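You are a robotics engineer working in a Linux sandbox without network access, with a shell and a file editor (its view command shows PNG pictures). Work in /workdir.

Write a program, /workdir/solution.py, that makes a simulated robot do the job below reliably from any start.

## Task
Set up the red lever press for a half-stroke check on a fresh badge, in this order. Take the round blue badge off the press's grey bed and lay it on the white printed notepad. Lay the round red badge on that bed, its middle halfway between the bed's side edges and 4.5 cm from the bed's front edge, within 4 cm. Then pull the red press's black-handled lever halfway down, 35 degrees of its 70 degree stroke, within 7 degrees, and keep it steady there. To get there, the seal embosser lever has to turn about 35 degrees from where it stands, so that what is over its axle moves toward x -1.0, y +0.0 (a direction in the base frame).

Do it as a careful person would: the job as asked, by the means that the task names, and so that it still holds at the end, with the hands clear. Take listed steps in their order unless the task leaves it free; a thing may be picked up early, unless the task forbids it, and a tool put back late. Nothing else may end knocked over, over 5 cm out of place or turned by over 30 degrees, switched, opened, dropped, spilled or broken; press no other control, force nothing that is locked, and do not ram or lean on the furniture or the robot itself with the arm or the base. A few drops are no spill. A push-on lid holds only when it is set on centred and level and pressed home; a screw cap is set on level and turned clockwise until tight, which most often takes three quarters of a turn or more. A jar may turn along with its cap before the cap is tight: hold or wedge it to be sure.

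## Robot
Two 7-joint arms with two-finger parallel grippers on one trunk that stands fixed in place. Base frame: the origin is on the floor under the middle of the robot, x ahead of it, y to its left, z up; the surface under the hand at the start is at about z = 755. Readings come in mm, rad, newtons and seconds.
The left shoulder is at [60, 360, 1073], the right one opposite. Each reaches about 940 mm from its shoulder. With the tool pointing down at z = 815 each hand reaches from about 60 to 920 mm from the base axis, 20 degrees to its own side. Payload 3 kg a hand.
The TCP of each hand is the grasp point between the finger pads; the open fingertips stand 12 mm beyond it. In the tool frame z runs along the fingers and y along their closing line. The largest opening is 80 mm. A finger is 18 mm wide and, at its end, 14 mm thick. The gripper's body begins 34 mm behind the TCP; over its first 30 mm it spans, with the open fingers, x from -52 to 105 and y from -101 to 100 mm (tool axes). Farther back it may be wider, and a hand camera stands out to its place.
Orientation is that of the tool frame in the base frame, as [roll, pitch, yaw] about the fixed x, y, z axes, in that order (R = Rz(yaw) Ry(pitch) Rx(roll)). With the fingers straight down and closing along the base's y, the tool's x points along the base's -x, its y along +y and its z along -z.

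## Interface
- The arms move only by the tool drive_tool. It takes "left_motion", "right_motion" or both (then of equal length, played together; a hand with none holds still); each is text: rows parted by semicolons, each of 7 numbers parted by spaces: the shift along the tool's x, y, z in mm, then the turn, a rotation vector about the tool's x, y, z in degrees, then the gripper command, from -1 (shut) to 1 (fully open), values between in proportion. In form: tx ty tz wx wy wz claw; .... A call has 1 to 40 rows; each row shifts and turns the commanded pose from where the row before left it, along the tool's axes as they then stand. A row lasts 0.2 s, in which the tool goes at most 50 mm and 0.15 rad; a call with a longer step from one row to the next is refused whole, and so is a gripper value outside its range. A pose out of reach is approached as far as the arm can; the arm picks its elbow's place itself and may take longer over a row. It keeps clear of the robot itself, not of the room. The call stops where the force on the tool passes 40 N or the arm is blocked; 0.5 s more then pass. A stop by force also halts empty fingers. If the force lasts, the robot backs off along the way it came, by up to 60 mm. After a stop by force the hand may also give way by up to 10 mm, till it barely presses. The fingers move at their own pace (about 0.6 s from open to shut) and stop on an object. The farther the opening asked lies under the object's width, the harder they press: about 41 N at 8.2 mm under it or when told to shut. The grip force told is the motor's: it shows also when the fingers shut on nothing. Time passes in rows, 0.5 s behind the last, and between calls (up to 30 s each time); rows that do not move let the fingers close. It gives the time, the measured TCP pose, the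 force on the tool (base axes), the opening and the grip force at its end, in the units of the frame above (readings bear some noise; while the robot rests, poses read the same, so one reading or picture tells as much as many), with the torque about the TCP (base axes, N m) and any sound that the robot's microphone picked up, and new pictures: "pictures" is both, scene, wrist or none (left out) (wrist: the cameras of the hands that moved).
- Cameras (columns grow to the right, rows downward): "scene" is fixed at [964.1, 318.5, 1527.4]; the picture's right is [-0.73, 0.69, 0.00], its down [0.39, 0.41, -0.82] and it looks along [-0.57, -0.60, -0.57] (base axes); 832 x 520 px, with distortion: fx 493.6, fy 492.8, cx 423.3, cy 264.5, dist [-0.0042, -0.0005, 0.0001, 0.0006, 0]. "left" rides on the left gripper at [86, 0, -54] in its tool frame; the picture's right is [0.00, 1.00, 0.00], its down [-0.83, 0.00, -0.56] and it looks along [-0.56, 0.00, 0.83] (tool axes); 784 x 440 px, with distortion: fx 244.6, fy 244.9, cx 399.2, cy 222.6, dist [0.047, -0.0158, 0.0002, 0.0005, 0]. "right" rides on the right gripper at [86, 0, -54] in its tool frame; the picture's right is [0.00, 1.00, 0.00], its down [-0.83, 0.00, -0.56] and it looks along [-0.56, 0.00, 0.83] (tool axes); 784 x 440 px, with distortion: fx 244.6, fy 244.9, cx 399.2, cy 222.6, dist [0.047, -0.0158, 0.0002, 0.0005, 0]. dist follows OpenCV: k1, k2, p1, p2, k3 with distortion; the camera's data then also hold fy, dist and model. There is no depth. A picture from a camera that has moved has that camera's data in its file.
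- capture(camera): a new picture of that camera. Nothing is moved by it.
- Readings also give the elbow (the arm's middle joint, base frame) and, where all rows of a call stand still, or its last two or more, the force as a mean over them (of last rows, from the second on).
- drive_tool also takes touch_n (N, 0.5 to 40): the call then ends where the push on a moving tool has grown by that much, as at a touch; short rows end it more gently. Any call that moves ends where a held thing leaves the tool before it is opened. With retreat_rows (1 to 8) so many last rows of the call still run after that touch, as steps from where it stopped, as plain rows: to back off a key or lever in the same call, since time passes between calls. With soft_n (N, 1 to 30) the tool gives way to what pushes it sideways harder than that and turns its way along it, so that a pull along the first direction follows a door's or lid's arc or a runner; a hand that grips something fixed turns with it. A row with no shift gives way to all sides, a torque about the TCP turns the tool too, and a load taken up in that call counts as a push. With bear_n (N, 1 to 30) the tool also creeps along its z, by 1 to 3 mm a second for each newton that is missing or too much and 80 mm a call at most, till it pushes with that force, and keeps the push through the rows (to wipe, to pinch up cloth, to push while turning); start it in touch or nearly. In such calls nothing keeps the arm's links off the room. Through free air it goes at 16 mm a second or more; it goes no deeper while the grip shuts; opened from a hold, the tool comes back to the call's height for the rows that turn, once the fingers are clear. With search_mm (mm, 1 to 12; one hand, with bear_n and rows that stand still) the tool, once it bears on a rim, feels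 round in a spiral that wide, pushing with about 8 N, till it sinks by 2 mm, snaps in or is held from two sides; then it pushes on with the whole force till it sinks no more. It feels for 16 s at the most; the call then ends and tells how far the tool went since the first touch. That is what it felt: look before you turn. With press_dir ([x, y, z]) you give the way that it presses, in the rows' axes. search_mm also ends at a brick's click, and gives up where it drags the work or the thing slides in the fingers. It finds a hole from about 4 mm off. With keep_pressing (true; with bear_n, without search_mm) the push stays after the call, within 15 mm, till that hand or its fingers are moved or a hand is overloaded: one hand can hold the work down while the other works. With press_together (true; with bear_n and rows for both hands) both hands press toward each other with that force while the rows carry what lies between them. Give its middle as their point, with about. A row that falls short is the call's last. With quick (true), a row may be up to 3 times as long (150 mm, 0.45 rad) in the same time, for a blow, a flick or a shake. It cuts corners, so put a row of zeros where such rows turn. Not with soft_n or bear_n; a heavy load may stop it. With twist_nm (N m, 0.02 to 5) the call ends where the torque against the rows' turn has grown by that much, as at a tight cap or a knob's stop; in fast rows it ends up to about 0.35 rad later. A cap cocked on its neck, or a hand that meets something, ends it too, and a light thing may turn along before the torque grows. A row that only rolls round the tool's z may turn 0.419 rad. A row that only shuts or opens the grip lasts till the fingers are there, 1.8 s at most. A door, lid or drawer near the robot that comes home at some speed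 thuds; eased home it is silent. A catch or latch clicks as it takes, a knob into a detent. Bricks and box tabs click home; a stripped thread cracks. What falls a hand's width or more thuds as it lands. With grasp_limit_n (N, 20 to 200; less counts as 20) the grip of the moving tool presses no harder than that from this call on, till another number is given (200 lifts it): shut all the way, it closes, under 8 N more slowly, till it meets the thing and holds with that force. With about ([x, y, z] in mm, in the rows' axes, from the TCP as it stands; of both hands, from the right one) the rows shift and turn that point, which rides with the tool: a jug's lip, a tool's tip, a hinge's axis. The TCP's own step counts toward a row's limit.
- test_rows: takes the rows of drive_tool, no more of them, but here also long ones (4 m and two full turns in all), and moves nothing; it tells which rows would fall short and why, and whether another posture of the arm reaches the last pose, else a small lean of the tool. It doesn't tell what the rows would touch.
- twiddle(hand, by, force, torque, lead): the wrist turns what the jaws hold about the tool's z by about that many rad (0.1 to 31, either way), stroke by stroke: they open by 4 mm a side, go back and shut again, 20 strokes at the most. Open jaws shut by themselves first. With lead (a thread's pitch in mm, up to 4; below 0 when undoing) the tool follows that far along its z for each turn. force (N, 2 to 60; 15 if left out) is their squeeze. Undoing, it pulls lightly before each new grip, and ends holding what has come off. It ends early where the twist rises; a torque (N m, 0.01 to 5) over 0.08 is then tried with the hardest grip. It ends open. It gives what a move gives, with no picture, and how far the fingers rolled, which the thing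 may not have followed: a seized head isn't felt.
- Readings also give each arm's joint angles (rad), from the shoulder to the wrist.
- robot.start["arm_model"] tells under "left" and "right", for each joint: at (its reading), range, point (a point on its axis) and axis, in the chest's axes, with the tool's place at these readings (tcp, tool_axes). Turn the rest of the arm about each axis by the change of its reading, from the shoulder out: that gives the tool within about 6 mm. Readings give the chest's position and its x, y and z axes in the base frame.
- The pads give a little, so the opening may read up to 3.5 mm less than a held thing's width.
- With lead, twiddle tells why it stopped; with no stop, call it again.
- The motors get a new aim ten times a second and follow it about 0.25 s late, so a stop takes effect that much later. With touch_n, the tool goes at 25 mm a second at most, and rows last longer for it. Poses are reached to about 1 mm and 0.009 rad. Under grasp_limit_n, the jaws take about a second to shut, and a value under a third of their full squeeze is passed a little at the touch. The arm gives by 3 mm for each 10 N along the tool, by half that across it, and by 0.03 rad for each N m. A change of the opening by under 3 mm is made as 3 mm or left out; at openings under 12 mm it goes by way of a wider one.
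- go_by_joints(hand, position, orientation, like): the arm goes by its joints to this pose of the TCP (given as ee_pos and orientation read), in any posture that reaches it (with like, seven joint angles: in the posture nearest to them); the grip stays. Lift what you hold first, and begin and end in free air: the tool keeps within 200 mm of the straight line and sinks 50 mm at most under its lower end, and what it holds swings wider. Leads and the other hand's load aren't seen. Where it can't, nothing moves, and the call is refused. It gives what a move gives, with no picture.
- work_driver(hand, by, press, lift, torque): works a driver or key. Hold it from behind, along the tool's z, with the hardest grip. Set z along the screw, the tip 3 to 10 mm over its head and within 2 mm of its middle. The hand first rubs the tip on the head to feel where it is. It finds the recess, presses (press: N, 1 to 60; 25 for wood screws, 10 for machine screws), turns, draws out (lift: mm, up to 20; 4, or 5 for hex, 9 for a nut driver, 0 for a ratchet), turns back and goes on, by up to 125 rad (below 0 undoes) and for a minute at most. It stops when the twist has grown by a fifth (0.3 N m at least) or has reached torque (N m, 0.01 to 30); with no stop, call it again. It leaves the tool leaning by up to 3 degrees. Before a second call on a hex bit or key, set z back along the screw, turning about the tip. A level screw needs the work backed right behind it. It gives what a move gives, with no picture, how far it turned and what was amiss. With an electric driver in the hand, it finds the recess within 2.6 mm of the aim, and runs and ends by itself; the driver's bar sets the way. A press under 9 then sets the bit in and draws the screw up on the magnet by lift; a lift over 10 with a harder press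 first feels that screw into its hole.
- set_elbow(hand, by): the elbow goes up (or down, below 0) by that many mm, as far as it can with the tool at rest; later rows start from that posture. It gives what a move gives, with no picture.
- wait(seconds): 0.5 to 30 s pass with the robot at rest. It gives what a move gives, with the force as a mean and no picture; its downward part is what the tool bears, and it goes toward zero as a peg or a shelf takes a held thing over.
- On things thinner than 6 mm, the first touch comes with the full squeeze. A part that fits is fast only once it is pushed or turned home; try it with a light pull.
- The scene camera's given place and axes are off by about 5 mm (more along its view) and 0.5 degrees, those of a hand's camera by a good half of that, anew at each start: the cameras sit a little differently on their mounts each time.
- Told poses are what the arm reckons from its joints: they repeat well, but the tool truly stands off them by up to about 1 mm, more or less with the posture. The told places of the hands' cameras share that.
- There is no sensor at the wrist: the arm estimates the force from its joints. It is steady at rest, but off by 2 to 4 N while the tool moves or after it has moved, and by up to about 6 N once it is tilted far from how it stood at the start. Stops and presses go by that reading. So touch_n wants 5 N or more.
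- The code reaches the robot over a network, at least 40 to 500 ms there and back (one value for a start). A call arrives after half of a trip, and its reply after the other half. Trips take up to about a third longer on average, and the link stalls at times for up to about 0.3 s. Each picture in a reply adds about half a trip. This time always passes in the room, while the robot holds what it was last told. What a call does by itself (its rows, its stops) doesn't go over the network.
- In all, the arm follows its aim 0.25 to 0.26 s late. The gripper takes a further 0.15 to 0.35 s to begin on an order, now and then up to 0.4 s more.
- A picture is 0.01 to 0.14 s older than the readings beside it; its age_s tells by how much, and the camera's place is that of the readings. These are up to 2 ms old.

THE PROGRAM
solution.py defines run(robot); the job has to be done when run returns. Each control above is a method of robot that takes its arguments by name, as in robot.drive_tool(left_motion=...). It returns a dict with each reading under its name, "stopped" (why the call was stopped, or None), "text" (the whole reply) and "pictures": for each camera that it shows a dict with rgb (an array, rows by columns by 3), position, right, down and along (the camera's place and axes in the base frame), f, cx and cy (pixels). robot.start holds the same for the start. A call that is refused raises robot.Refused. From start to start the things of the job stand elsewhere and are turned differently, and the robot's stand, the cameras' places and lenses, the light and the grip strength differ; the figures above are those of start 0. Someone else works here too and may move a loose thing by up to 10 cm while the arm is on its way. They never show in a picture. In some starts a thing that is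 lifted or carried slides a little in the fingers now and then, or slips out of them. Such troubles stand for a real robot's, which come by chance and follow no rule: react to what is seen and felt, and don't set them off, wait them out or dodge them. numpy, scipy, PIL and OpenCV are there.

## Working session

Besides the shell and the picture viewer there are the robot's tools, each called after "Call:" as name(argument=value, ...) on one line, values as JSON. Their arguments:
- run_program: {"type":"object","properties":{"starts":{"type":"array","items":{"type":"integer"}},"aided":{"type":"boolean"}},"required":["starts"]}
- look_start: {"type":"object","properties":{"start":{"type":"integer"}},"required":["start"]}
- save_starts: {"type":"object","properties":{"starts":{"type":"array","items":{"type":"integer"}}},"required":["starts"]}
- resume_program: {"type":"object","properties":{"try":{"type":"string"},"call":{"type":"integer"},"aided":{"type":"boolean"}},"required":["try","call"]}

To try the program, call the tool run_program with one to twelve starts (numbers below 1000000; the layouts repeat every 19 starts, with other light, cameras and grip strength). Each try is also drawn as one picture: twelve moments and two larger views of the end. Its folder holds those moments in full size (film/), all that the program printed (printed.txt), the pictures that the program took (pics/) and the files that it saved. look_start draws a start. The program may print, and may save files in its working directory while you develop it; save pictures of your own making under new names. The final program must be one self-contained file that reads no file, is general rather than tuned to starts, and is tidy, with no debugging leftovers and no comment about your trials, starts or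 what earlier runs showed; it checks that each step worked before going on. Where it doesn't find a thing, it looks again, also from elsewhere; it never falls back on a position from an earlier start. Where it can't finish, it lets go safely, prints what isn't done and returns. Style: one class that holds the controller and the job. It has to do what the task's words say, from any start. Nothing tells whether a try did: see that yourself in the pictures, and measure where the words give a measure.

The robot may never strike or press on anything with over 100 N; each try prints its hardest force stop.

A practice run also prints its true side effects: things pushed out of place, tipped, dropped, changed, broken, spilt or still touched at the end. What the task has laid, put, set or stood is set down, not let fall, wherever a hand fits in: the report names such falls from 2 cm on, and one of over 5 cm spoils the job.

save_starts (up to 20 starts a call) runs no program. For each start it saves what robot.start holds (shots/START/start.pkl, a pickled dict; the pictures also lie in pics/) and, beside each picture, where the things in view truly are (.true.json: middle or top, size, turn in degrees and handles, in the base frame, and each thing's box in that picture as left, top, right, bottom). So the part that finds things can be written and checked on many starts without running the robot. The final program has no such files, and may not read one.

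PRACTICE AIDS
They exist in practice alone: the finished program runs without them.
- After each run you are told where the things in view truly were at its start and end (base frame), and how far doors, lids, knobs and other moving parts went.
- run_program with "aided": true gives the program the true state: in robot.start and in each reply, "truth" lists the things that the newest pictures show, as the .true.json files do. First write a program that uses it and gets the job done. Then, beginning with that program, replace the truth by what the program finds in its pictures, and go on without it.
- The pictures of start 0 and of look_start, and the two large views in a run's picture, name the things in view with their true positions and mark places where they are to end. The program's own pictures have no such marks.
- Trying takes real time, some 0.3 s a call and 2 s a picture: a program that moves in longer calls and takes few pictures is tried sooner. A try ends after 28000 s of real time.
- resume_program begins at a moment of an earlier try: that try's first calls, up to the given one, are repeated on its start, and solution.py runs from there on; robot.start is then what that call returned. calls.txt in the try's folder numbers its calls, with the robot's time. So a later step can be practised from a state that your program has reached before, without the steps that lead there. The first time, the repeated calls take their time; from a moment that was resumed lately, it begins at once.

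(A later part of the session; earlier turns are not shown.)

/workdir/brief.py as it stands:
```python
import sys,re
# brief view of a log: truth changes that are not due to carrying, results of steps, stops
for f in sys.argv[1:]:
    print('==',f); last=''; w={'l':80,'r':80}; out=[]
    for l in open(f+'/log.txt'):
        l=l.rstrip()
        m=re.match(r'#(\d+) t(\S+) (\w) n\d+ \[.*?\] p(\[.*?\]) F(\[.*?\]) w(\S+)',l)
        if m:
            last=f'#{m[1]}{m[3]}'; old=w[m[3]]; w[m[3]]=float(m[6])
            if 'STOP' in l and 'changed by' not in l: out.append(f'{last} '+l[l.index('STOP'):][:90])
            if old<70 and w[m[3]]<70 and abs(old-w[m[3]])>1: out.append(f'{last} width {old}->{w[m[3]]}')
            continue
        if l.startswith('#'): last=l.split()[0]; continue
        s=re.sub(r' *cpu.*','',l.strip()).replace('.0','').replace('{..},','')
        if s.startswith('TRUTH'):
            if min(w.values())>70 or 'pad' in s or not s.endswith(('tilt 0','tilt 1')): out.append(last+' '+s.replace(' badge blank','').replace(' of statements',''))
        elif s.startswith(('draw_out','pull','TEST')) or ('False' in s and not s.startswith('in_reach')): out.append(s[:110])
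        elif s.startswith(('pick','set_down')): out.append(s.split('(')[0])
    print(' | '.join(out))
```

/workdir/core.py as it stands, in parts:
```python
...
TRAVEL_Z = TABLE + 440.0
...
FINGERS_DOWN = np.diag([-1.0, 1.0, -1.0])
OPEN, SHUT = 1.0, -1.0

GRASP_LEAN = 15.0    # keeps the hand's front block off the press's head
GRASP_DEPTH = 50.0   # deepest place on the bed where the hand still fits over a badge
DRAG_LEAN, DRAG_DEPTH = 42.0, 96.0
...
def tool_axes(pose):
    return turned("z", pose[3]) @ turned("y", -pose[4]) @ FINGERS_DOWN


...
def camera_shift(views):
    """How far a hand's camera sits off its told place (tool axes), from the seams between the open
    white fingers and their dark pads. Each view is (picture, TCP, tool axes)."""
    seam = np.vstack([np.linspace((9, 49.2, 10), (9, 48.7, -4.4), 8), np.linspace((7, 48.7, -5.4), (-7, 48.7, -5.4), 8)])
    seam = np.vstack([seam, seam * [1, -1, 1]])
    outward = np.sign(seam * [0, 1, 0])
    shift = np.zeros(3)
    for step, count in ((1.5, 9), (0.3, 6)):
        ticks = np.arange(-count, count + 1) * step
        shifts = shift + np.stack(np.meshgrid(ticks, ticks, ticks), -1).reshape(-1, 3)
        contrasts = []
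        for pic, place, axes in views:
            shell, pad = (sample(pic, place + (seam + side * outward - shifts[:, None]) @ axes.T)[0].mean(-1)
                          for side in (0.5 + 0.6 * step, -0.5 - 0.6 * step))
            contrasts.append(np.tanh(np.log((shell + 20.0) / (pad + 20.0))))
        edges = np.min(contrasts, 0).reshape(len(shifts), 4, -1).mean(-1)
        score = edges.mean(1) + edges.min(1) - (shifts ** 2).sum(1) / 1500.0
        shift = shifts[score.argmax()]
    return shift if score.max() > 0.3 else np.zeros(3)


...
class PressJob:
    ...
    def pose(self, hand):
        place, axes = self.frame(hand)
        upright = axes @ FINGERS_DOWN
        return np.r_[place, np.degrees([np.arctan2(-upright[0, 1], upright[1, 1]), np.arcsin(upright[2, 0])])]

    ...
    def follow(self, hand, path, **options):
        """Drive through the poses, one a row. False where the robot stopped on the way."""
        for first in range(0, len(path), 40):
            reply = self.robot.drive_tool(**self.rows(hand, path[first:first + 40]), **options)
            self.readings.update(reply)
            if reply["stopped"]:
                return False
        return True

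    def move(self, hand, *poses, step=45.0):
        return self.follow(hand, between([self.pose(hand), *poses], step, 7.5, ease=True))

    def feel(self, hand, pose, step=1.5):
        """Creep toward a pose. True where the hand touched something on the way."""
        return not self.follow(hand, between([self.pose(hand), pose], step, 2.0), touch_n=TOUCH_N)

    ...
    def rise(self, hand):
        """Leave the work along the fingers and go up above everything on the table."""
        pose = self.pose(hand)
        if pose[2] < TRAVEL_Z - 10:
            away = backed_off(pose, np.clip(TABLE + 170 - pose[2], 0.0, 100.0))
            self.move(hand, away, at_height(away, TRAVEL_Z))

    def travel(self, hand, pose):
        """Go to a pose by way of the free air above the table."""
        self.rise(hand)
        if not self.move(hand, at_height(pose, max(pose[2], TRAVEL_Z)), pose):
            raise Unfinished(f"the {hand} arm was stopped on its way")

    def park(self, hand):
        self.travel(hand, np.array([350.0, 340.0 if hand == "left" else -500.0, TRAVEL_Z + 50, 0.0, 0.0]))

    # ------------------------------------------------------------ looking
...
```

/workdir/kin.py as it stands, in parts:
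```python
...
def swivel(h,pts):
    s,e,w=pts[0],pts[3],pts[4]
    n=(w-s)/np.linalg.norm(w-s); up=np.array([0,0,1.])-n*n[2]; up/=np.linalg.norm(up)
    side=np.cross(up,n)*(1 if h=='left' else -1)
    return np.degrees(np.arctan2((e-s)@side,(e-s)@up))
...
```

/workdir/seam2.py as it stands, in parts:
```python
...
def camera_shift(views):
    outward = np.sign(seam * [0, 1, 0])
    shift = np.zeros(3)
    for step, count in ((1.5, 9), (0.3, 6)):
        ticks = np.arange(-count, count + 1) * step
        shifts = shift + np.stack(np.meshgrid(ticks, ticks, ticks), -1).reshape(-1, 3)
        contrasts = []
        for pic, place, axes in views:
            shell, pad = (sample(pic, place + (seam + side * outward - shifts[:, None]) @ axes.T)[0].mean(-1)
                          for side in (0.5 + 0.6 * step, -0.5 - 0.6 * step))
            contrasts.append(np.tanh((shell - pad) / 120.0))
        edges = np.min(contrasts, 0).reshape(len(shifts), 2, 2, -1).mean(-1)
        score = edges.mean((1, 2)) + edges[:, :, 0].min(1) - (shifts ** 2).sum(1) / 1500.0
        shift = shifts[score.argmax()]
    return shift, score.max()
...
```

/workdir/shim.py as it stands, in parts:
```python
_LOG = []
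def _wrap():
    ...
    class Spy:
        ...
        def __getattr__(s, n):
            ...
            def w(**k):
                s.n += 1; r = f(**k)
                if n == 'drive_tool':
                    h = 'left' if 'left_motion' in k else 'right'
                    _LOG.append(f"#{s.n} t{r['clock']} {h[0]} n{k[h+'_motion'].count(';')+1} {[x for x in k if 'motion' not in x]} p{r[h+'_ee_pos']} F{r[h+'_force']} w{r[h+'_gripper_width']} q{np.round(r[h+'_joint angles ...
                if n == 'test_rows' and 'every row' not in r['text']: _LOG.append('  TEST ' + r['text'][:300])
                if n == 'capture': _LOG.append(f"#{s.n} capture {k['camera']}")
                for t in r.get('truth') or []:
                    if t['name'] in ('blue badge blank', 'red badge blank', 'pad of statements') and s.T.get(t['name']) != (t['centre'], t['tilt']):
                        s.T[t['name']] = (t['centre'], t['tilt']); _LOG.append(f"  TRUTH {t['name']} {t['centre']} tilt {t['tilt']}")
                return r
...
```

```bash
cd /workdir && for s in 12 3; do sed -n '/^#55 /,/^#92 /p' runs/005_start$s/log.txt | grep -v "look(\|capture\|in_reach" | sed 's/ *cpu.*//; s/F\[[^]]*\]//; s/STOP stopped in/STOP/; s/(left hand).*//' | cut -c1-150 | grep -v "touch_n.*w80\|n1 .*w80" | head -42; done
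```

```text
#55 t81.9 l n14 ['touch_n'] p[532.0, 229.7, 768.7]  w79.9 q[0.63, 0.48, -0.33, 2.4, -0.44, 0.26, 1.81] STOP row 10 
#56 t82.8 l n1 [] p[531.8, 230.7, 769.8]  w79.9 q[0.64, 0.48, -0.34, 2.41, -0.45, 0.25, 1.82] 
#57 t84.8 l n1 [] p[531.7, 230.6, 769.8]  w56.4 q[0.64, 0.48, -0.34, 2.41, -0.45, 0.25, 1.82] 
  close_on(left,[531.6, 230.1, 768.9, 60.0, 15.0]) -> True
  pick(left,red) -> True
  plan(left,[498.1, -150.2, 795.0]) -> ([495.0, -150.2, 808.9, -0.5, 15.0],3)
#58 t87.3 l n40 [] p[481.0, 229.2, 821.0]  w21.1 q[0.71, 0.24, -0.39, 2.59, -0.54, 0.33, 1.88] STOP row 9 
  TRUTH red badge blank [516.0, 231.0, 759.0] tilt 0
#59 t89.0 l n1 [] p[480.9, 229.1, 821.1]  w79.7 q[0.71, 0.24, -0.39, 2.59, -0.54, 0.32, 1.89] 
#60 t92.5 l n14 [] p[468.1, 206.7, 1195.1]  w79.7 q[0.77, -0.43, -0.25, 2.19, -0.36, 1.38, 1.66] 
  spot_badge({..},red,[520.0, -120.0, 755.0],480.00) -> True [517.8, 231.7, 755.0]
#62 t96.7 l n15 [] p[502.7, 232.1, 1195.1]  w79.7 q[0.96, -0.23, -0.63, 1.92, -0.06, 1.61, 0.37] 
  spot_badge({..},red,[517.8, 231.7, 755.0],120.00) -> True [516.3, 229.3, 755.0]
  search(left,red badge,fn,fn) -> None
  plan(left,[516.3, 229.3, 755.0]) -> ([514.7, 226.6, 768.9, 60.0, 15.0],3)
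#65 t101.2 l n14 [] p[498.4, 196.5, 894.5]  w79.7 q[0.81, 0.08, -0.41, 2.51, -0.44, 0.56, 1.83] 
  spot_badge({..},red,[516.3, 229.3, 755.0],130.00) -> True [515.7, 231.4, 755.0]
#67 t102.9 l n3 [] p[508.5, 216.8, 812.2]  w79.7 q[0.8, 0.33, -0.45, 2.5, -0.36, 0.33, 1.77] 
  spot_badge({..},red,[516.3, 229.3, 755.0],130.00) -> True [514.8, 231.8, 755.0]
#69 t105.3 l n7 ['touch_n'] p[511.4, 225.8, 780.6]  w79.7 q[0.77, 0.43, -0.43, 2.48, -0.35, 0.23, 1.76] 
#70 t106.2 l n1 [] p[513.3, 229.5, 779.1]  w79.7 q[0.77, 0.44, -0.44, 2.48, -0.35, 0.23, 1.75] 
#71 t108.8 l n14 ['touch_n'] p[513.8, 229.6, 768.5]  w79.7 q[0.76, 0.48, -0.43, 2.47, -0.34, 0.21, 1.76] STOP row 9 
#72 t109.7 l n1 [] p[512.8, 228.8, 769.6]  w79.7 q[0.76, 0.47, -0.42, 2.47, -0.34, 0.21, 1.75] 
#73 t111.5 l n1 [] p[512.9, 228.7, 769.6]  w56.2 q[0.76, 0.47, -0.42, 2.47, -0.34, 0.21, 1.75] 
  TRUTH red badge blank [515.0, 232.0, 759.0] tilt 0
  close_on(left,[513.3, 229.1, 768.9, 60.0, 15.0]) -> True
  pick(left,red) -> True
  plan(left,[498.1, -150.2, 795.0]) -> ([495.0, -150.2, 808.9, -0.5, 15.0],3)
#74 t119.2 l n40 [] p[411.1, -149.6, 821.0]  w2.2 q[1.04, 0.55, -0.06, 2.04, -0.45, 0.45, 1.38] STOP row 36 
  TRUTH red badge blank [414.0, -148.0, 759.0] tilt 0
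#75 t120.7 l n1 [] p[411.3, -149.4, 821.3]  w79.7 q[1.04, 0.55, -0.06, 2.04, -0.45, 0.44, 1.38] 
#76 t124.2 l n14 [] p[384.5, -150.3, 1194.4]  w79.7 q[1.01, 0.05, 0.06, 1.74, -0.25, 1.24, 1.13] 
  spot_badge({..},red,[520.0, -120.0, 755.0],480.00) -> True [414.3, -149.3, 755.0]
#78 t126.9 l n7 [] p[399.5, -149.6, 1195.6]  w79.7 q[0.89, 0.26, 0.04, 1.39, 0.16, 1.62, 0.93] 
  spot_badge({..},red,[414.3, -149.3, 755.0],120.00) -> True [414.2, -149.4, 755.0]
  search(left,red badge,fn,fn) -> None
  plan(left,[414.2, -149.4, 755.0]) -> ([411.1, -149.4, 768.9, 0.0, 15.0],3)
#81 t130.8 l n11 [] p[377.3, -149.6, 893.7]  w79.7 q[1.12, 0.36, -0.08, 2.12, -0.37, 0.56, 1.36] 
  spot_badge({..},red,[414.2, -149.4, 755.0],130.00) -> True [412.5, -148.2, 755.0]
#83 t132.5 l n3 [] p[400.1, -148.8, 812.5]  w79.7 q[1.1, 0.56, -0.11, 2.06, -0.42, 0.42, 1.38] 
  spot_badge({..},red,[414.2, -149.4, 755.0],130.00) -> True [412.3, -147.8, 755.0]
#85 t135.1 l n7 ['touch_n'] p[405.2, -147.9, 781.1]  w79.7 q[1.1, 0.64, -0.12, 2.03, -0.43, 0.37, 1.4] 
#55 t93.2 l n14 ['touch_n'] p[360.7, 213.0, 769.3]  w79.9 q[-0.9, -1.1, 2.02, 2.79, 2.02, 0.76, -0.64] STOP row 10 
#56 t94.3 l n1 [] p[360.8, 213.1, 770.5]  w79.9 q[-0.9, -1.1, 2.02, 2.79, 2.0, 0.76, -0.64] 
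#57 t96.3 l n1 [] p[360.8, 213.2, 770.5]  w56.2 q[-0.9, -1.1, 2.02, 2.79, 2.0, 0.76, -0.64] 
  close_on(left,[361.2, 213.1, 768.9, 0.0, 15.0]) -> True
  pick(left,red) -> True
  plan(left,[498.0, -149.7, 795.0]) -> ([494.9, -149.7, 808.9, -0.3, 15.0],3)
#58 t100.3 l n33 [] p[386.9, 17.2, 819.8]  w32.4 q[-0.82, -1.11, 1.89, 2.44, 1.48, 0.76, -0.02] STOP row 16 
  TRUTH red badge blank [383.0, 64.0, 759.0] tilt 0
#59 t102.0 l n1 [] p[386.9, 17.2, 819.7]  w79.9 q[-0.82, -1.11, 1.89, 2.44, 1.48, 0.76, -0.02] 
#60 t105.7 l n14 [] p[361.4, 16.9, 1195.5]  w79.9 q[-0.5, -1.04, 0.96, 2.19, 0.73, 1.43, 0.23] 
  spot_badge({..},red,[520.0, -120.0, 755.0],480.00) -> True [382.4, 63.3, 755.0]
#62 t108.8 l n7 [] p[366.9, 63.6, 1194.7]  w79.9 q[-0.62, -0.72, 0.96, 2.03, 0.62, 1.78, 0.21] 
  spot_badge({..},red,[382.4, 63.3, 755.0],120.00) -> True [382.3, 63.7, 755.0]
  search(left,red badge,fn,fn) -> None
  plan(left,[382.3, 63.7, 755.0]) -> ([379.2, 63.7, 768.9, 0.0, 15.0],1)
#65 t113.1 l n11 [] p[344.5, 63.6, 894.4]  w79.9 q[-0.5, -0.99, 1.59, 2.68, 1.29, 0.78, 0.04] 
  spot_badge({..},red,[382.3, 63.7, 755.0],130.00) -> True [382.8, 63.5, 755.0]
#67 t115.3 l n3 [] p[367.4, 63.6, 811.1]  w79.9 q[-0.78, -1.01, 1.92, 2.57, 1.56, 0.66, -0.13] 
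  spot_badge({..},red,[382.3, 63.7, 755.0],130.00) -> True [383.3, 63.6, 755.0]
#69 t118.2 l n7 ['touch_n'] p[377.0, 64.2, 780.9]  w79.9 q[-0.88, -1.06, 2.01, 2.52, 1.66, 0.65, -0.19] 
#70 t119.3 l n1 [] p[380.5, 62.9, 779.1]  w79.9 q[-0.89, -1.07, 2.02, 2.5, 1.66, 0.65, -0.18] 
#71 t122.1 l n14 ['touch_n'] p[379.5, 64.2, 769.3]  w79.9 q[-0.91, -1.08, 2.05, 2.49, 1.69, 0.65, -0.21] STOP row 9 
#72 t123.2 l n1 [] p[381.0, 62.8, 770.2]  w79.9 q[-0.91, -1.08, 2.05, 2.49, 1.69, 0.65, -0.21] 
#73 t125.2 l n1 [] p[380.9, 63.1, 770.0]  w56.5 q[-0.91, -1.08, 2.05, 2.49, 1.69, 0.65, -0.21] 
  TRUTH red badge blank [383.0, 63.0, 759.0] tilt 0
  close_on(left,[380.2, 63.6, 768.9, 0.0, 15.0]) -> True
  pick(left,red) -> True
  plan(left,[498.0, -149.7, 795.0]) -> ([494.9, -149.7, 808.9, -0.3, 15.0],3)
#74 t127.0 l n24 [] p[378.9, 61.6, 821.1]  w22.0 q[-0.8, -1.01, 1.89, 2.56, 1.51, 0.68, -0.11] STOP row 5 
  TRUTH red badge blank [382.0, 64.0, 759.0] tilt 0
#75 t128.7 l n1 [] p[378.9, 61.6, 821.1]  w79.9 q[-0.8, -1.01, 1.89, 2.56, 1.51, 0.68, -0.11] 
#76 t132.4 l n14 [] p[352.9, 61.2, 1195.7]  w79.9 q[-0.42, -1.06, 0.86, 2.3, 0.68, 1.42, 0.19] 
  spot_badge({..},red,[520.0, -120.0, 755.0],480.00) -> True [381.8, 64.2, 755.0]
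#78 t135.5 l n7 [] p[366.6, 63.9, 1194.3]  w79.9 q[-0.58, -0.69, 0.95, 2.03, 0.59, 1.76, 0.24] 
  spot_badge({..},red,[381.8, 64.2, 755.0],120.00) -> True [381.3, 64.0, 755.0]
  search(left,red badge,fn,fn) -> None
  plan(left,[381.3, 64.0, 755.0]) -> ([378.2, 64.0, 768.9, 0.0, 15.0],1)
#81 t139.8 l n11 [] p[344.6, 64.7, 894.1]  w79.9 q[-0.5, -0.9, 1.59, 2.69, 1.24, 0.71, 0.07] 
  spot_badge({..},red,[381.3, 64.0, 755.0],130.00) -> True [381.8, 64.0, 755.0]
#83 t142.0 l n3 [] p[366.4, 63.9, 812.7]  w79.9 q[-0.81, -0.92, 1.95, 2.58, 1.5, 0.58, -0.11] 
  spot_badge({..},red,[381.3, 64.0, 755.0],130.00) -> True [382.4, 64.2, 755.0]
#85 t145.0 l n7 ['touch_n'] p[376.6, 63.8, 780.8]  w79.9 q[-0.92, -0.98, 2.05, 2.51, 1.62, 0.57, -0.2] 
```

```bash
cd /workdir && python3 - <<'E'
s=open('core.py').read()
def rep(a,b):
    global s
    assert s.count(a)==1,(s.count(a),a)
    s=s.replace(a,b)
rep('''            contrasts.append(np.tanh(np.log((shell + 20.0) / (pad + 20.0))))
        edges = np.min(contrasts, 0).reshape(len(shifts), 4, -1).mean(-1)
        score = edges.mean(1) + edges.min(1) - (shifts ** 2).sum(1) / 1500.0
''','''            contrasts.append(np.tanh((shell - pad) / 120.0))
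        edges = np.min(contrasts, 0).reshape(len(shifts), 2, 2, -1).mean(-1)
        score = edges.mean((1, 2)) + edges[:, :, 0].min(1) - (shifts ** 2).sum(1) / 1500.0
''')
rep("return shift if score.max() > 0.3 else","return shift if score.max() > 0.5 else")
rep('''OPEN, SHUT = 1.0, -1.0
''','''OPEN, SHUT = 1.0, -1.0
PARKED = {"left": np.array([400.0, 400.0, TRAVEL_Z + 50, 0.0, 0.0]), "right": np.array([400.0, -500.0, TRAVEL_Z + 50, 0.0, 0.0])}
ELBOW_OUT = [-2.2, 0.9, 2.3, 2.2, -0.5, 1.8, 0.3]   # joint angles that keep the wrist well bent low over the table
''')
rep('''        """Drive through the poses, one a row. False where the robot stopped on the way."""''','''        """Drive through the poses, one a row. False where the robot stopped on the way or fell short."""''')
rep('''            if reply["stopped"]:
                return False
        return True
''','''            if reply["stopped"]:
                return False
        return np.abs(self.pose(hand) - path[-1]).max() < 12.0
''')
rep('''        self.travel(hand, np.array([350.0, 340.0 if hand == "left" else -500.0, TRAVEL_Z + 50, 0.0, 0.0]))
''','''        """Take a hand up to its own side, with the elbow swung outward."""
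        self.rise(hand)
        self.move(hand, PARKED[hand])
        orientation = Rotation.from_matrix(tool_axes(PARKED[hand])).as_euler("xyz").tolist()
        self.readings.update(self.robot.go_by_joints(hand=hand, position=PARKED[hand][:3].tolist(),
                                                     orientation=orientation, like=ELBOW_OUT))
''')
rep("def feel(self, hand, pose, step=1.5):","def feel(self, hand, pose, step=1.0):")
open('core.py','w').write(s)
s=open('shim.py').read()
rep('''                if n == 'test_rows' and''','''                if n == 'go_by_joints':
                    h = k['hand']; _LOG.append(f"#{s.n} t{r['clock']} {h[0]} n0 ['joints'] p{r[h+'_ee_pos']} F{r[h+'_force']} w{r[h+'_gripper_width']} q{np.round(r[h+'_joint angles'],2).tolist()} {'STOP '+r['stopped'][:110] if r['stopped'] else ''}")
                if n == 'test_rows' and''')
open('shim.py','w').write(s)
E
cat core.py shim.py > solution.py
cat > sw.py <<'E'
import sys,re,numpy as np,kin
for d in sys.argv[1:]:
    rows={'l':[], 'r':[]}
    for l in open(d+'/log.txt'):
        m=re.match(r'#(\d+) t(\S+) (\w) n\d+ .* q(\[.*?\])',l)
        if m:
            q=np.array(eval(m[4])); h='left' if m[3]=='l' else 'right'; pts=kin.fk(h,q)[2]
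            rows[m[3]].append([int(m[1]),kin.swivel(h,pts),*q,*pts[3]])
    for h in 'lr':
        a=np.array(rows[h]); 
        if len(sys.argv)<6: print(d[5:],h,'swivel',' '.join(f'{int(r[1])}' for r in a))
        a=a[2:]; print(d[5:],h,'sw',int(a[:,1].min()),int(a[:,1].max()),'qmin',a[:,2:9].min(0).round(1).tolist(),'qmax',a[:,2:9].max(0).round(1).tolist(),'|ey|',int(np.abs(a[:,10]).max()),'ez',int(a[:,11].min()))
E
```

```text
(no output)
```

Call:
run_program(starts=[1,2], aided=true)

```text
start 1: the program ran to its end; ended at 169 s after 90 calls; force stops 0; side effects: none; picture: runs/006_start1/film.png
truly, at the start (base frame, mm): blue badge blank middle [546.0, -200.0, 799.0], turned -90.0 degrees; pad of statements middle [449.0, -428.0, 758.0], turned 117.0 degrees; red badge blank middle [393.0, 44.0, 759.0], turned -126.0 degrees; seal embosser bed top [591.0, -200.0, 795.0], turned -90.0 degrees; seal embosser lever middle [650.0, -254.0, 1010.0], turned to 0.0 degrees (shut 0.0, open 70.0); badge press lever middle [770.0, -404.0, 1013.0], turned to 0.0 degrees (shut 0.0, open 70.0)
truly, at the end (base frame, mm): blue badge blank middle [447.0, -427.0, 765.0], turned -90.0 degrees; pad of statements middle [449.0, -428.0, 758.0], turned 117.0 degrees; red badge blank middle [548.0, -200.0, 799.0], turned 174.0 degrees; seal embosser bed top [591.0, -200.0, 795.0], turned -90.0 degrees; seal embosser lever middle [578.0, -254.0, 987.0], turned to 35.0 degrees (shut 0.0, open 70.0); badge press lever middle [770.0, -404.0, 1013.0], turned to 0.0 degrees (shut 0.0, open 70.0)
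truly, parts that move: seal embosser lever turns from 0 (shut) to 70 (open) degrees: 0 at the start, 0 to 35 on the way, 35 at the end; badge press lever turns from 0 (shut) to 70 (open) degrees: 0 at the start, 0 to 0 on the way, 0 at the end; seal embosser ram slides from -1 (shut) to 31 (open) mm: -1 at the start, -1 to 14 on the way, 14 at the end; badge press ram slides from -1 (shut) to 31 (open) mm: -1 at the start, -1 to -1 on the way, -1 at the end; cream cabinet top drawer key turns from 0 (shut) to 90 (open) degrees: -0 at the start, -0 to -0 on the way, -0 at the end; cream cabinet top drawer slides from 0 (shut) to 285 (open) mm: 0 at the start, 0 to 0 on the way, 0 at the end; cream cabinet middle drawer slides from 0 (shut) to 285 (open) mm: 0 at the start, 0 to 0 on the way, 0 at the end
Done: blue badge on the notepad, red badge on the bed, lever at half stroke.

start 2: the program ran to its end; ended at 209 s after 102 calls; force stops 0; side effects: none; picture: runs/006_start2/film.png
truly, at the start (base frame, mm): blue badge blank middle [496.0, -150.0, 799.0], turned -90.0 degrees; pad of statements middle [462.0, -422.0, 758.0], turned -28.0 degrees; red badge blank middle [389.0, 187.0, 759.0], turned -90.0 degrees; seal embosser bed top [541.0, -150.0, 795.0], turned -90.0 degrees; seal embosser lever middle [600.0, -204.0, 1010.0], turned to 0.0 degrees (shut 0.0, open 70.0); badge press lever middle [720.0, -354.0, 1013.0], turned to 0.0 degrees (shut 0.0, open 70.0)
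truly, at the end (base frame, mm): blue badge blank middle [460.0, -424.0, 765.0], turned -153.0 degrees; pad of statements middle [462.0, -422.0, 758.0], turned -28.0 degrees; red badge blank middle [499.0, -152.0, 799.0], turned -135.0 degrees; seal embosser bed top [541.0, -150.0, 795.0], turned -90.0 degrees; seal embosser lever middle [527.0, -204.0, 986.0], turned to 35.8 degrees (shut 0.0, open 70.0); badge press lever middle [720.0, -354.0, 1013.0], turned to 0.0 degrees (shut 0.0, open 70.0)
truly, parts that move: seal embosser lever turns from 0 (shut) to 70 (open) degrees: 0 at the start, 0 to 35.8 on the way, 35.8 at the end; badge press lever turns from 0 (shut) to 70 (open) degrees: 0 at the start, 0 to 0 on the way, 0 at the end; seal embosser ram slides from -1 (shut) to 31 (open) mm: -1 at the start, -1 to 14.4 on the way, 14.4 at the end; badge press ram slides from -1 (shut) to 31 (open) mm: -1 at the start, -1 to -1 on the way, -1 at the end; cream cabinet top drawer key turns from 0 (shut) to 90 (open) degrees: -0 at the start, -0 to -0 on the way, -0 at the end; cream cabinet top drawer slides from 0 (shut) to 285 (open) mm: 0 at the start, 0 to 0 on the way, 0 at the end; cream cabinet middle drawer slides from 0 (shut) to 285 (open) mm: 0 at the start, 0 to 0 on the way, 0 at the end
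Done: blue badge on the notepad, red badge on the bed, lever at half stroke.
```

```bash
cd /workdir && python3 sw.py runs/006_*; grep joints runs/006_start1/log.txt; python3 brief.py runs/006_*
```

```text
006_start1 l swivel 20 55 16 25 24 2 2 -10 3 -18 -24 -25 -26 -26 -26 -26 -27 -28 -27 -28 -26 -27 71 55
006_start1 l sw -28 71 qmin [-2.2, -1.0, 2.0, 1.2, -0.7, 0.1, 0.5] qmax [-1.3, 1.1, 2.6, 2.7, 0.4, 1.9, 1.9] |ey| 615 ez 1188
006_start1 r swivel 12 64 10 23 31 51 44 58 6 6 -10 -9 -9 -8 -9 -9 -38 -38 -41 -41 -41 -37 -53 -41 64 48 31 30 30 31 31 38 41 52
006_start1 r sw -53 64 qmin [-2.3, -1.1, 0.6, 1.4, -1.2, 0.0, -1.5] qmax [-1.0, 1.0, 2.8, 2.9, 1.9, 1.9, 1.1] |ey| 582 ez 1265
006_start2 l swivel 11 55 30 41 35 7 -6 -14 -14 -15 -15 -15 -21 -21 -22 -22 -19 -13 74 55
006_start2 l sw -22 74 qmin [-2.2, -0.8, 2.3, 1.6, -0.7, 0.0, 0.5] qmax [-1.4, 1.1, 2.6, 2.8, 0.3, 1.9, 2.0] |ey| 622 ez 1245
006_start2 r swivel 8 64 15 22 29 52 44 59 8 8 -7 10 9 9 9 -9 -70 -71 -71 -69 -62 -47 -47 -43 -44 -44 -44 -43 -43 -49 -48 -49 -49 -49 -51 -63 -25 64 46 17 18 18 28 28 33 34 51
006_start2 r sw -71 64 qmin [-2.2, -1.4, 0.4, 1.6, -1.2, 0.1, -1.0] qmax [-0.9, 1.0, 2.7, 2.8, 2.5, 1.9, 1.2] |ey| 587 ez 1109
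#2 t8.8 l n0 ['joints'] p[399.6, 400.1, 1245.4] F[2.2, 0.5, 1.1] w79.9 q[-2.17, 0.95, 2.51, 2.2, -0.51, 1.76, 0.47] 
#5 t15.8 r n0 ['joints'] p[399.7, -500.3, 1245.1] F[2.6, -0.8, 1.0] w79.9 q[-2.24, 1.0, 2.4, 2.13, -0.62, 1.81, 0.28] 
#42 t75.0 r n0 ['joints'] p[399.9, -500.0, 1244.7] F[2.5, 0.5, 0.7] w79.9 q[-2.24, 1.0, 2.41, 2.14, -0.62, 1.81, 0.28] 
#76 t127.3 l n0 ['joints'] p[399.8, 399.7, 1245.2] F[1.4, 0.1, 3.7] w79.9 q[-2.17, 0.95, 2.51, 2.21, -0.51, 1.75, 0.47] 
== runs/006_start1
#1l TRUTH blue [546, -200, 799] tilt 0 | #1l TRUTH pad [449, -428, 758] tilt 0 | #1l TRUTH red [393, 44, 759] tilt 0 | pick | set_down | #55l TRUTH red [409, 25, 759] tilt 0 | #56 TRUTH red [427, 6, 759] tilt 0 | pick | set_down | pull(right,-0.25) -> True
== runs/006_start2
#1l TRUTH blue [496, -150, 799] tilt 0 | #1l TRUTH pad [462, -422, 758] tilt 0 | #1l TRUTH red [389, 187, 759] tilt 0 | #24r TRUTH blue [545, -152, 799] tilt 0 | #25 TRUTH blue [569, -153, 799] tilt 0 | #26r TRUTH blue [573, -153, 799] tilt 0 | #37r TRUTH blue [496, -153, 799] tilt 0 | draw_out(right,[572.5, -154.7, 795]) -> None | pick | #56r TRUTH blue [460, -424, 765] tilt 0 | set_down | pick | set_down | pull(right,-0.75) -> True
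```

```bash
cd /workdir && head -12 runs/006_start1/calls.txt | cut -c1-220; ls runs/006_start1; cat > sim.py <<'E'
import sys,re,numpy as np,kin,core
from scipy.spatial.transform import Rotation as R
np.set_printoptions(precision=2,suppress=True,linewidth=200)
def jac(h,q):
    p,M,pts,ax=kin.fk(h,q)
    return p,M,np.vstack([np.cross(ax,p-pts).T/1000,ax.T])
def track(h,q,p1,M1,n=30,k=0,rest=None):
    p0,M0,_=jac(h,q); rv=R.from_matrix(M1@M0.T).as_rotvec()
    for s in np.linspace(0,1,n+1)[1:]:
        pt=p0+(p1-p0)*s; Mt=R.from_rotvec(rv*s).as_matrix()@M0
        for it in range(2):
            p,M,J=jac(h,q); e=np.r_[(pt-p)/1000,R.from_matrix(Mt@M.T).as_rotvec()]
            q=q+np.linalg.pinv(J)@e
    return q
if __name__=='__main__':
  for d in sys.argv[1:]:
    prev={}
    for l in open(d+'/log.txt'):
        m=re.match(r'#(\d+) t(\S+) (\w) n(\d+) .* q(\[.*?\])',l)
        if m:
            q=np.array(eval(m[5])); h='left' if m[3]=='l' else 'right'
            if h in prev and int(m[4])>2:
                p,M,J=jac(h,q); qs=track(h,prev[h],p,M)
                sw=lambda q:int(kin.swivel(h,kin.fk(h,q)[2]))
                print(m[1],m[3],'n',m[4],'sw',sw(prev[h]),'->',sw(q),'minnorm',sw(qs),end=' | ')
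            prev[h]=q
    print()
E
python3 sim.py runs/006_start1 runs/005_start1 runs/005_start12
```

```text
1 3.2 s drive_tool
2 8.8 s go_by_joints
3 8.9 s capture
4 10.8 s drive_tool
5 15.8 s go_by_joints
6 16.0 s capture
7 16.3 s capture
8 19.7 s drive_tool
9 19.9 s capture
10 22.6 s drive_tool
11 22.7 s capture
12 23.1 s capture
calls.txt
film
film.png
log.txt
pics
printed.txt
solution.py
8 r n 13 sw 64 -> 10 minnorm 10 | 10 r n 10 sw 10 -> 23 minnorm 22 | 13 r n 8 sw 23 -> 31 minnorm 31 | 14 r n 9 sw 31 -> 51 minnorm 51 | 17 r n 3 sw 51 -> 44 minnorm 44 | 19 r n 4 sw 44 -> 58 minnorm 58 | 21 r n 18 sw 58 -> 6 minnorm 11 | 24 r n 3 sw 6 -> -10 minnorm -10 | 26 r n 7 sw -10 -> -9 minnorm -9 | 28 r n 21 sw -9 -> -8 minnorm -8 | 32 r n 21 sw -9 -> -38 minnorm 5 | 35 r n 8 sw -38 -> -41 minnorm -41 | 36 r n 16 sw -41 -> -41 minnorm -41 | 38 r n 7 sw -41 -> -37 minnorm -38 | 40 r n 11 sw -37 -> -53 minnorm -53 | 41 r n 4 sw -53 -> -41 minnorm -41 | 44 l n 13 sw 55 -> 16 minnorm 11 | 47 l n 3 sw 16 -> 25 minnorm 26 | 49 l n 4 sw 25 -> 24 minnorm 18 | 52 l n 17 sw 24 -> 2 minnorm 1 | 55 l n 3 sw 2 -> -10 minnorm -10 | 57 l n 3 sw -10 -> 3 minnorm 2 | 59 l n 12 sw 3 -> -18 minnorm -16 | 61 l n 3 sw -18 -> -24 minnorm -22 | 63 l n 7 sw -24 -> -25 minnorm -25 | 65 l n 21 sw -26 -> -26 minnorm -26 | 68 l n 24 sw -26 -> -27 minnorm -20 | 70 l n 17 sw -28 -> -27 minnorm -27 | 72 l n 7 sw -28 -> -26 minnorm -26 | 74 l n 10 sw -26 -> -27 minnorm -26 | 75 l n 21 sw -27 -> 71 minnorm 73 | 77 r n 20 sw 64 -> 48 minnorm 48 | 79 r n 20 sw 48 -> 31 minnorm 31 | 80 r n 15 sw 31 -> 30 minnorm 31 | 82 r n 36 sw 30 -> 31 minnorm 29 | 85 r n 6 sw 31 -> 38 minnorm 37 | 86 r n 4 sw 38 -> 41 minnorm 41 | 87 r n 22 sw 41 -> 52 minnorm 48 | 
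6 r n 13 sw 16 -> -1 minnorm -1 | 8 r n 10 sw -1 -> -5 minnorm -5 | 11 r n 7 sw -5 -> -7 minnorm -7 | 12 r n 9 sw -7 -> 4 minnorm 4 | 15 r n 3 sw 4 -> 0 minnorm 0 | 17 r n 4 sw 0 -> 7 minnorm 7 | 19 r n 19 sw 7 -> -1 minnorm -1 | 22 r n 3 sw -1 -> 2 minnorm 2 | 24 r n 7 sw 2 -> 1 minnorm 1 | 26 r n 14 sw 2 -> 1 minnorm 1 | 30 r n 21 sw 1 -> -1 minnorm -1 | 33 r n 8 sw -2 -> -17 minnorm -16 | 34 r n 11 sw -17 -> -18 minnorm -18 | 36 r n 7 sw -18 -> -11 minnorm 28 | 38 r n 11 sw -11 -> -16 minnorm -16 | 39 r n 12 sw -16 -> -16 minnorm -16 | 41 l n 12 sw 18 -> -2 minnorm -2 | 44 l n 3 sw -2 -> -1 minnorm -2 | 46 l n 4 sw -1 -> -5 minnorm -5 | 49 l n 11 sw -5 -> -1 minnorm 0 | 51 l n 3 sw -1 -> 5 minnorm 4 | 53 l n 7 sw 5 -> 5 minnorm 5 | 55 l n 14 sw 5 -> 5 minnorm 5 | 58 l n 26 sw 5 -> 18 minnorm 19 | 60 l n 12 sw 18 -> 17 minnorm 18 | 62 l n 7 sw 17 -> 15 minnorm 16 | 64 l n 10 sw 15 -> 16 minnorm 16 | 65 l n 20 sw 16 -> 2 minnorm 3 | 66 r n 10 sw -16 -> -15 minnorm -16 | 67 r n 20 sw -15 -> -15 minnorm -15 | 69 r n 10 sw -15 -> -15 minnorm -15 | 70 r n 20 sw -15 -> -14 minnorm -15 | 72 r n 10 sw -14 -> -14 minnorm -14 | 73 r n 20 sw -14 -> -14 minnorm -14 | 75 r n 10 sw -14 -> -14 minnorm -14 | 
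6 r n 14 sw 16 -> -3 minnorm -3 | 8 r n 10 sw -3 -> -9 minnorm -9 | 11 r n 7 sw -9 -> -13 minnorm -13 | 12 r n 8 sw -13 -> 0 minnorm 0 | 15 r n 3 sw 0 -> 5 minnorm 5 | 17 r n 4 sw 5 -> -1 minnorm -1 | 19 r n 17 sw -1 -> -4 minnorm -4 | 22 r n 3 sw -4 -> 5 minnorm 4 | 24 r n 7 sw 5 -> 5 minnorm 6 | 26 r n 14 sw 5 -> 5 minnorm 5 | 30 r n 19 sw 5 -> 0 minnorm 0 | 33 r n 8 sw 0 -> 22 minnorm 0 | 34 r n 11 sw 22 -> 27 minnorm 24 | 36 r n 7 sw 27 -> 12 minnorm 12 | 38 r n 14 sw 12 -> 28 minnorm 16 | 39 r n 8 sw 28 -> 70 minnorm 69 | 41 l n 8 sw 15 -> 1 minnorm 1 | 44 l n 3 sw 1 -> 2 minnorm 2 | 46 l n 4 sw 2 -> 2 minnorm 2 | 49 l n 14 sw 2 -> 0 minnorm 0 | 51 l n 3 sw 0 -> 0 minnorm 0 | 53 l n 7 sw 0 -> -2 minnorm 0 | 55 l n 14 sw -3 -> -8 minnorm -3 | 58 l n 40 sw -9 -> -5 minnorm -5 | 60 l n 14 sw -5 -> 8 minnorm 8 | 62 l n 15 sw 8 -> 9 minnorm 9 | 65 l n 14 sw 9 -> -1 minnorm -2 | 67 l n 3 sw -1 -> -8 minnorm -7 | 69 l n 7 sw -8 -> -10 minnorm -10 | 71 l n 14 sw -10 -> -11 minnorm -11 | 74 l n 40 sw -11 -> -1 minnorm -1 | 76 l n 14 sw -1 -> 0 minnorm 0 | 78 l n 7 sw 0 -> 0 minnorm 0 | 81 l n 11 sw 0 -> -1 minnorm 0 | 83 l n 3 sw -1 -> -3 minnorm -3 | 85 l n 7 sw -3 -> -4 minnorm -4 | 87 l n 14 sw -3 -> -4 minnorm -4 | 90 l n 14 sw -4 -> -2 minnorm -2 | 92 l n 11 sw -2 -> -2 minnorm -2 | 94 l n 7 sw -2 -> 0 minnorm 0 | 96 l n 10 sw 0 -> 0 minnorm 0 | 97 l n 18 sw 0 -> 35 minnorm 34 | 98 r n 20 sw 70 -> 41 minnorm 41 | 100 r n 20 sw 41 -> 15 minnorm 15 | 101 r n 15 sw 15 -> 16 minnorm 15 | 103 r n 37 sw 16 -> 25 minnorm 25 | 106 r n 6 sw 25 -> 29 minnorm 29 | 107 r n 4 sw 29 -> 31 minnorm 31 | 108 r n 22 sw 31 -> 49 minnorm 42 | 
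```

```bash
cd /workdir && cat > sim2.py <<'E'
import numpy as np,kin,core,sim,sys
from scipy import optimize
from scipy.spatial.transform import Rotation as R
RG=np.array(kin.S['arm_model']['right']['range'])
def near(h,pose,like):
    A=core.tool_axes(pose); q=np.array(like,float)
    p,M,J=sim.jac(h,q); q=sim.track(h,q,pose[:3],A,12)
    for it in range(25):
        p,M,J=sim.jac(h,q); e=np.r_[(pose[:3]-p)/1000,R.from_matrix(A@M.T).as_rotvec()]; P=np.linalg.pinv(J)
        q=q+P@e+0.5*(np.eye(7)-P@J)@(like-q)
    return q
def run(h,like,poses):
    poses=[np.array(p,float) for p in poses]
    top=poses[0].copy(); top[2]=max(top[2],1215); q=near(h,top,like); Q=[q]
    for p in poses:
        q=sim.track(h,q,p[:3],core.tool_axes(p),12); Q.append(q)
    Q=np.array(Q); sw=[int(kin.swivel(h,kin.fk(h,q)[2])) for q in Q]
    mar=np.minimum(Q-RG[:,0],RG[:,1]-Q).min(0); E=np.array([kin.fk(h,q)[2][3] for q in Q])
    return f'sw {sw} q6 {Q[:,5].min():.2f} margin {mar.min():.2f}@{mar.argmin()+1} ey {np.abs(E[:,1]).max():.0f} ez {E[:,2].min():.0f}'
cases={
'blue1':('right',[[510,-200,935,0,15],[543,-200,809,0,15],[460,-200,821,0,15],[440,-428,821,0,15],[440,-428,775,0,15],[405,-428,900,0,15]]),
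'blue11':('right',[[410,-150,935,0,15],[443,-150,809,0,15],[360,-150,821,0,15],[390,-444,821,-45,15],[390,-444,775,-45,15],[365,-420,900,-45,15]]),
'bluenear':('right',[[410,-150,935,0,15],[443,-150,809,0,15],[360,-150,821,0,15],[330,-360,821,0,15],[330,-360,775,0,15],[300,-360,900,0,15]]),
'blue4':('right',[[560,-150,935,0,15],[593,-150,809,0,15],[510,-150,821,0,15],[510,-460,821,-60,15],[603,-460,775,-60,15],[585,-430,900,-60,15]]),
'drag':('right',[[410,-150,935,0,15],[400,-200,880,0,42],[480,-200,820,0,42]]),
'red3':('left',[[330,213,895,0,15],[361,213,769,0,15],[361,213,821,0,15],[410,-150,821,0,15],[495,-150,809,0,15],[460,-150,935,0,15]]),
'red12':('left',[[515,200,895,60,15],[531,230,769,60,15],[410,230,821,60,15],[410,-150,821,0,15],[495,-150,809,0,15],[460,-150,935,0,15]]),
'red4':('left',[[531,55,895,90,15],[531,88,769,90,15],[510,88,821,90,15],[510,-200,821,0,15],[597,-200,809,0,15],[560,-200,935,0,15]]),
'red13':('left',[[753,-10,895,-90,15],[753,-42,769,-90,15],[753,40,821,-90,15],[460,40,821,-90,15],[460,-150,821,0,15],[547,-150,809,0,15]]),
'lever11':('right',[[550,-204,1184,0,0],[550,-204,1114,0,0],[480,-204,1104,0,18],[418,-204,1072,0,35],[378,-204,1130,0,35]]),
'lever4':('right',[[700,-254,1184,0,0],[700,-254,1114,0,0],[630,-254,1104,0,18],[568,-254,1072,0,35],[528,-254,1130,0,35]]),
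'look':('right',[[665,-275,1290,90,-10]]),'over':('right',[[330,-420,1215,0,-12],[260,-420,1215,0,-12]]),'overL':('left',[[350,213,1215,0,-12],[280,213,1215,0,-12]]),
}
for like in eval(sys.argv[1]):
    print(like)
    for n,(h,p) in cases.items(): print('  ',n,run(h,np.array(like),p))
E
python3 sim2.py "[[-1.5,1.0,1.9,2.0,-0.9,1.7,0.6],[-1.5,0.7,1.7,2.0,-0.7,1.5,0.6]]"
```

```text
[-1.5, 1.0, 1.9, 2.0, -0.9, 1.7, 0.6]
   blue1 sw [57, 51, 52, 49, 43, 46, 42] q6 0.56 margin 0.13@4 ey 635 ez 1219
   blue11 sw [53, 44, 42, 39, 32, 38, 38] q6 0.61 margin 0.03@4 ey 600 ez 1273
   bluenear sw [53, 44, 42, 39, 29, 39, 42] q6 0.38 margin -0.27@4 ey 601 ez 1273
   blue4 sw [51, 46, 48, 45, 34, 42, 37] q6 0.74 margin 0.15@7 ey 588 ez 1217
   drag sw [53, 44, 37, 40] q6 0.87 margin -0.07@7 ey 568 ez 1285
   red3 sw [62, 55, 54, 51, 61, 62, 61] q6 0.88 margin 0.02@4 ey 627 ez 1143
   red12 sw [34, 20, 28, 14, 42, 44, 41] q6 0.55 margin -0.32@7 ey 477 ez 1198
   red4 sw [33, 38, 40, 38, 53, 55, 54] q6 1.07 margin -0.81@7 ey 398 ez 1116
   red13 sw [9, -15, -15, -14, -8, -38, -39] q6 -43.28 margin -68.96@1 ey 351 ez 1105
   lever11 sw [55, 55, 55, 55, 52, 53] q6 1.14 margin 0.22@4 ey 636 ez 1248
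   lever4 sw [67, 66, 67, 65, 63, 64] q6 1.10 margin 0.53@4 ey 628 ez 1245
   look sw [69, 69] q6 2.11 margin 0.89@2 ey 429 ez 1295
   over sw [84, 84, 91] q6 2.12 margin 0.28@3 ey 649 ez 1198
   overL sw [60, 60, 62] q6 1.83 margin 0.32@3 ey 610 ez 1278
[-1.5, 0.7, 1.7, 2.0, -0.7, 1.5, 0.6]
   blue1 sw [47, 35, 37, 31, 20, 29, 27] q6 0.21 margin 0.10@4 ey 578 ez 1273
   blue11 sw [46, 33, 28, 20, 7, 19, -2] q6 0.20 margin -0.08@4 ey 558 ez 1318
   bluenear sw [46, 33, 28, 20, 5, 20, -5] q6 -0.34 margin -0.79@1 ey 558 ez 1318
   blue4 sw [38, 27, 33, 27, 15, 24, 16] q6 0.45 margin 0.21@7 ey 523 ez 1265
   drag sw [46, 33, 23, 28] q6 0.68 margin -0.23@7 ey 558 ez 1322
   red3 sw [55, 44, 42, 36, 51, 53, 51] q6 0.64 margin 0.02@4 ey 619 ez 1173
   red12 sw [29, 11, 21, 8, 37, 39, 36] q6 0.46 margin -0.25@7 ey 463 ez 1211
   red4 sw [-15, -25, -28, -26, -16, -17, -15] q6 0.59 margin -0.00@7 ey 246 ez 1174
   red13 sw [-71, 52, 66, 93, -135, -116, 21] q6 -23.81 margin -124.97@4 ey 602 ez 871
   lever11 sw [41, 41, 40, 43, 40, 42] q6 0.95 margin 0.21@4 ey 613 ez 1275
   lever4 sw [53, 52, 52, 48, 44, 49] q6 0.82 margin 0.51@4 ey 588 ez 1281
   look sw [57, 57] q6 2.02 margin 0.99@4 ey 422 ez 1311
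   over sw [76, 76, 85] q6 2.06 margin 0.27@3 ey 632 ez 1216
   overL sw [54, 54, 56] q6 1.80 margin 0.28@3 ey 601 ez 1292
```

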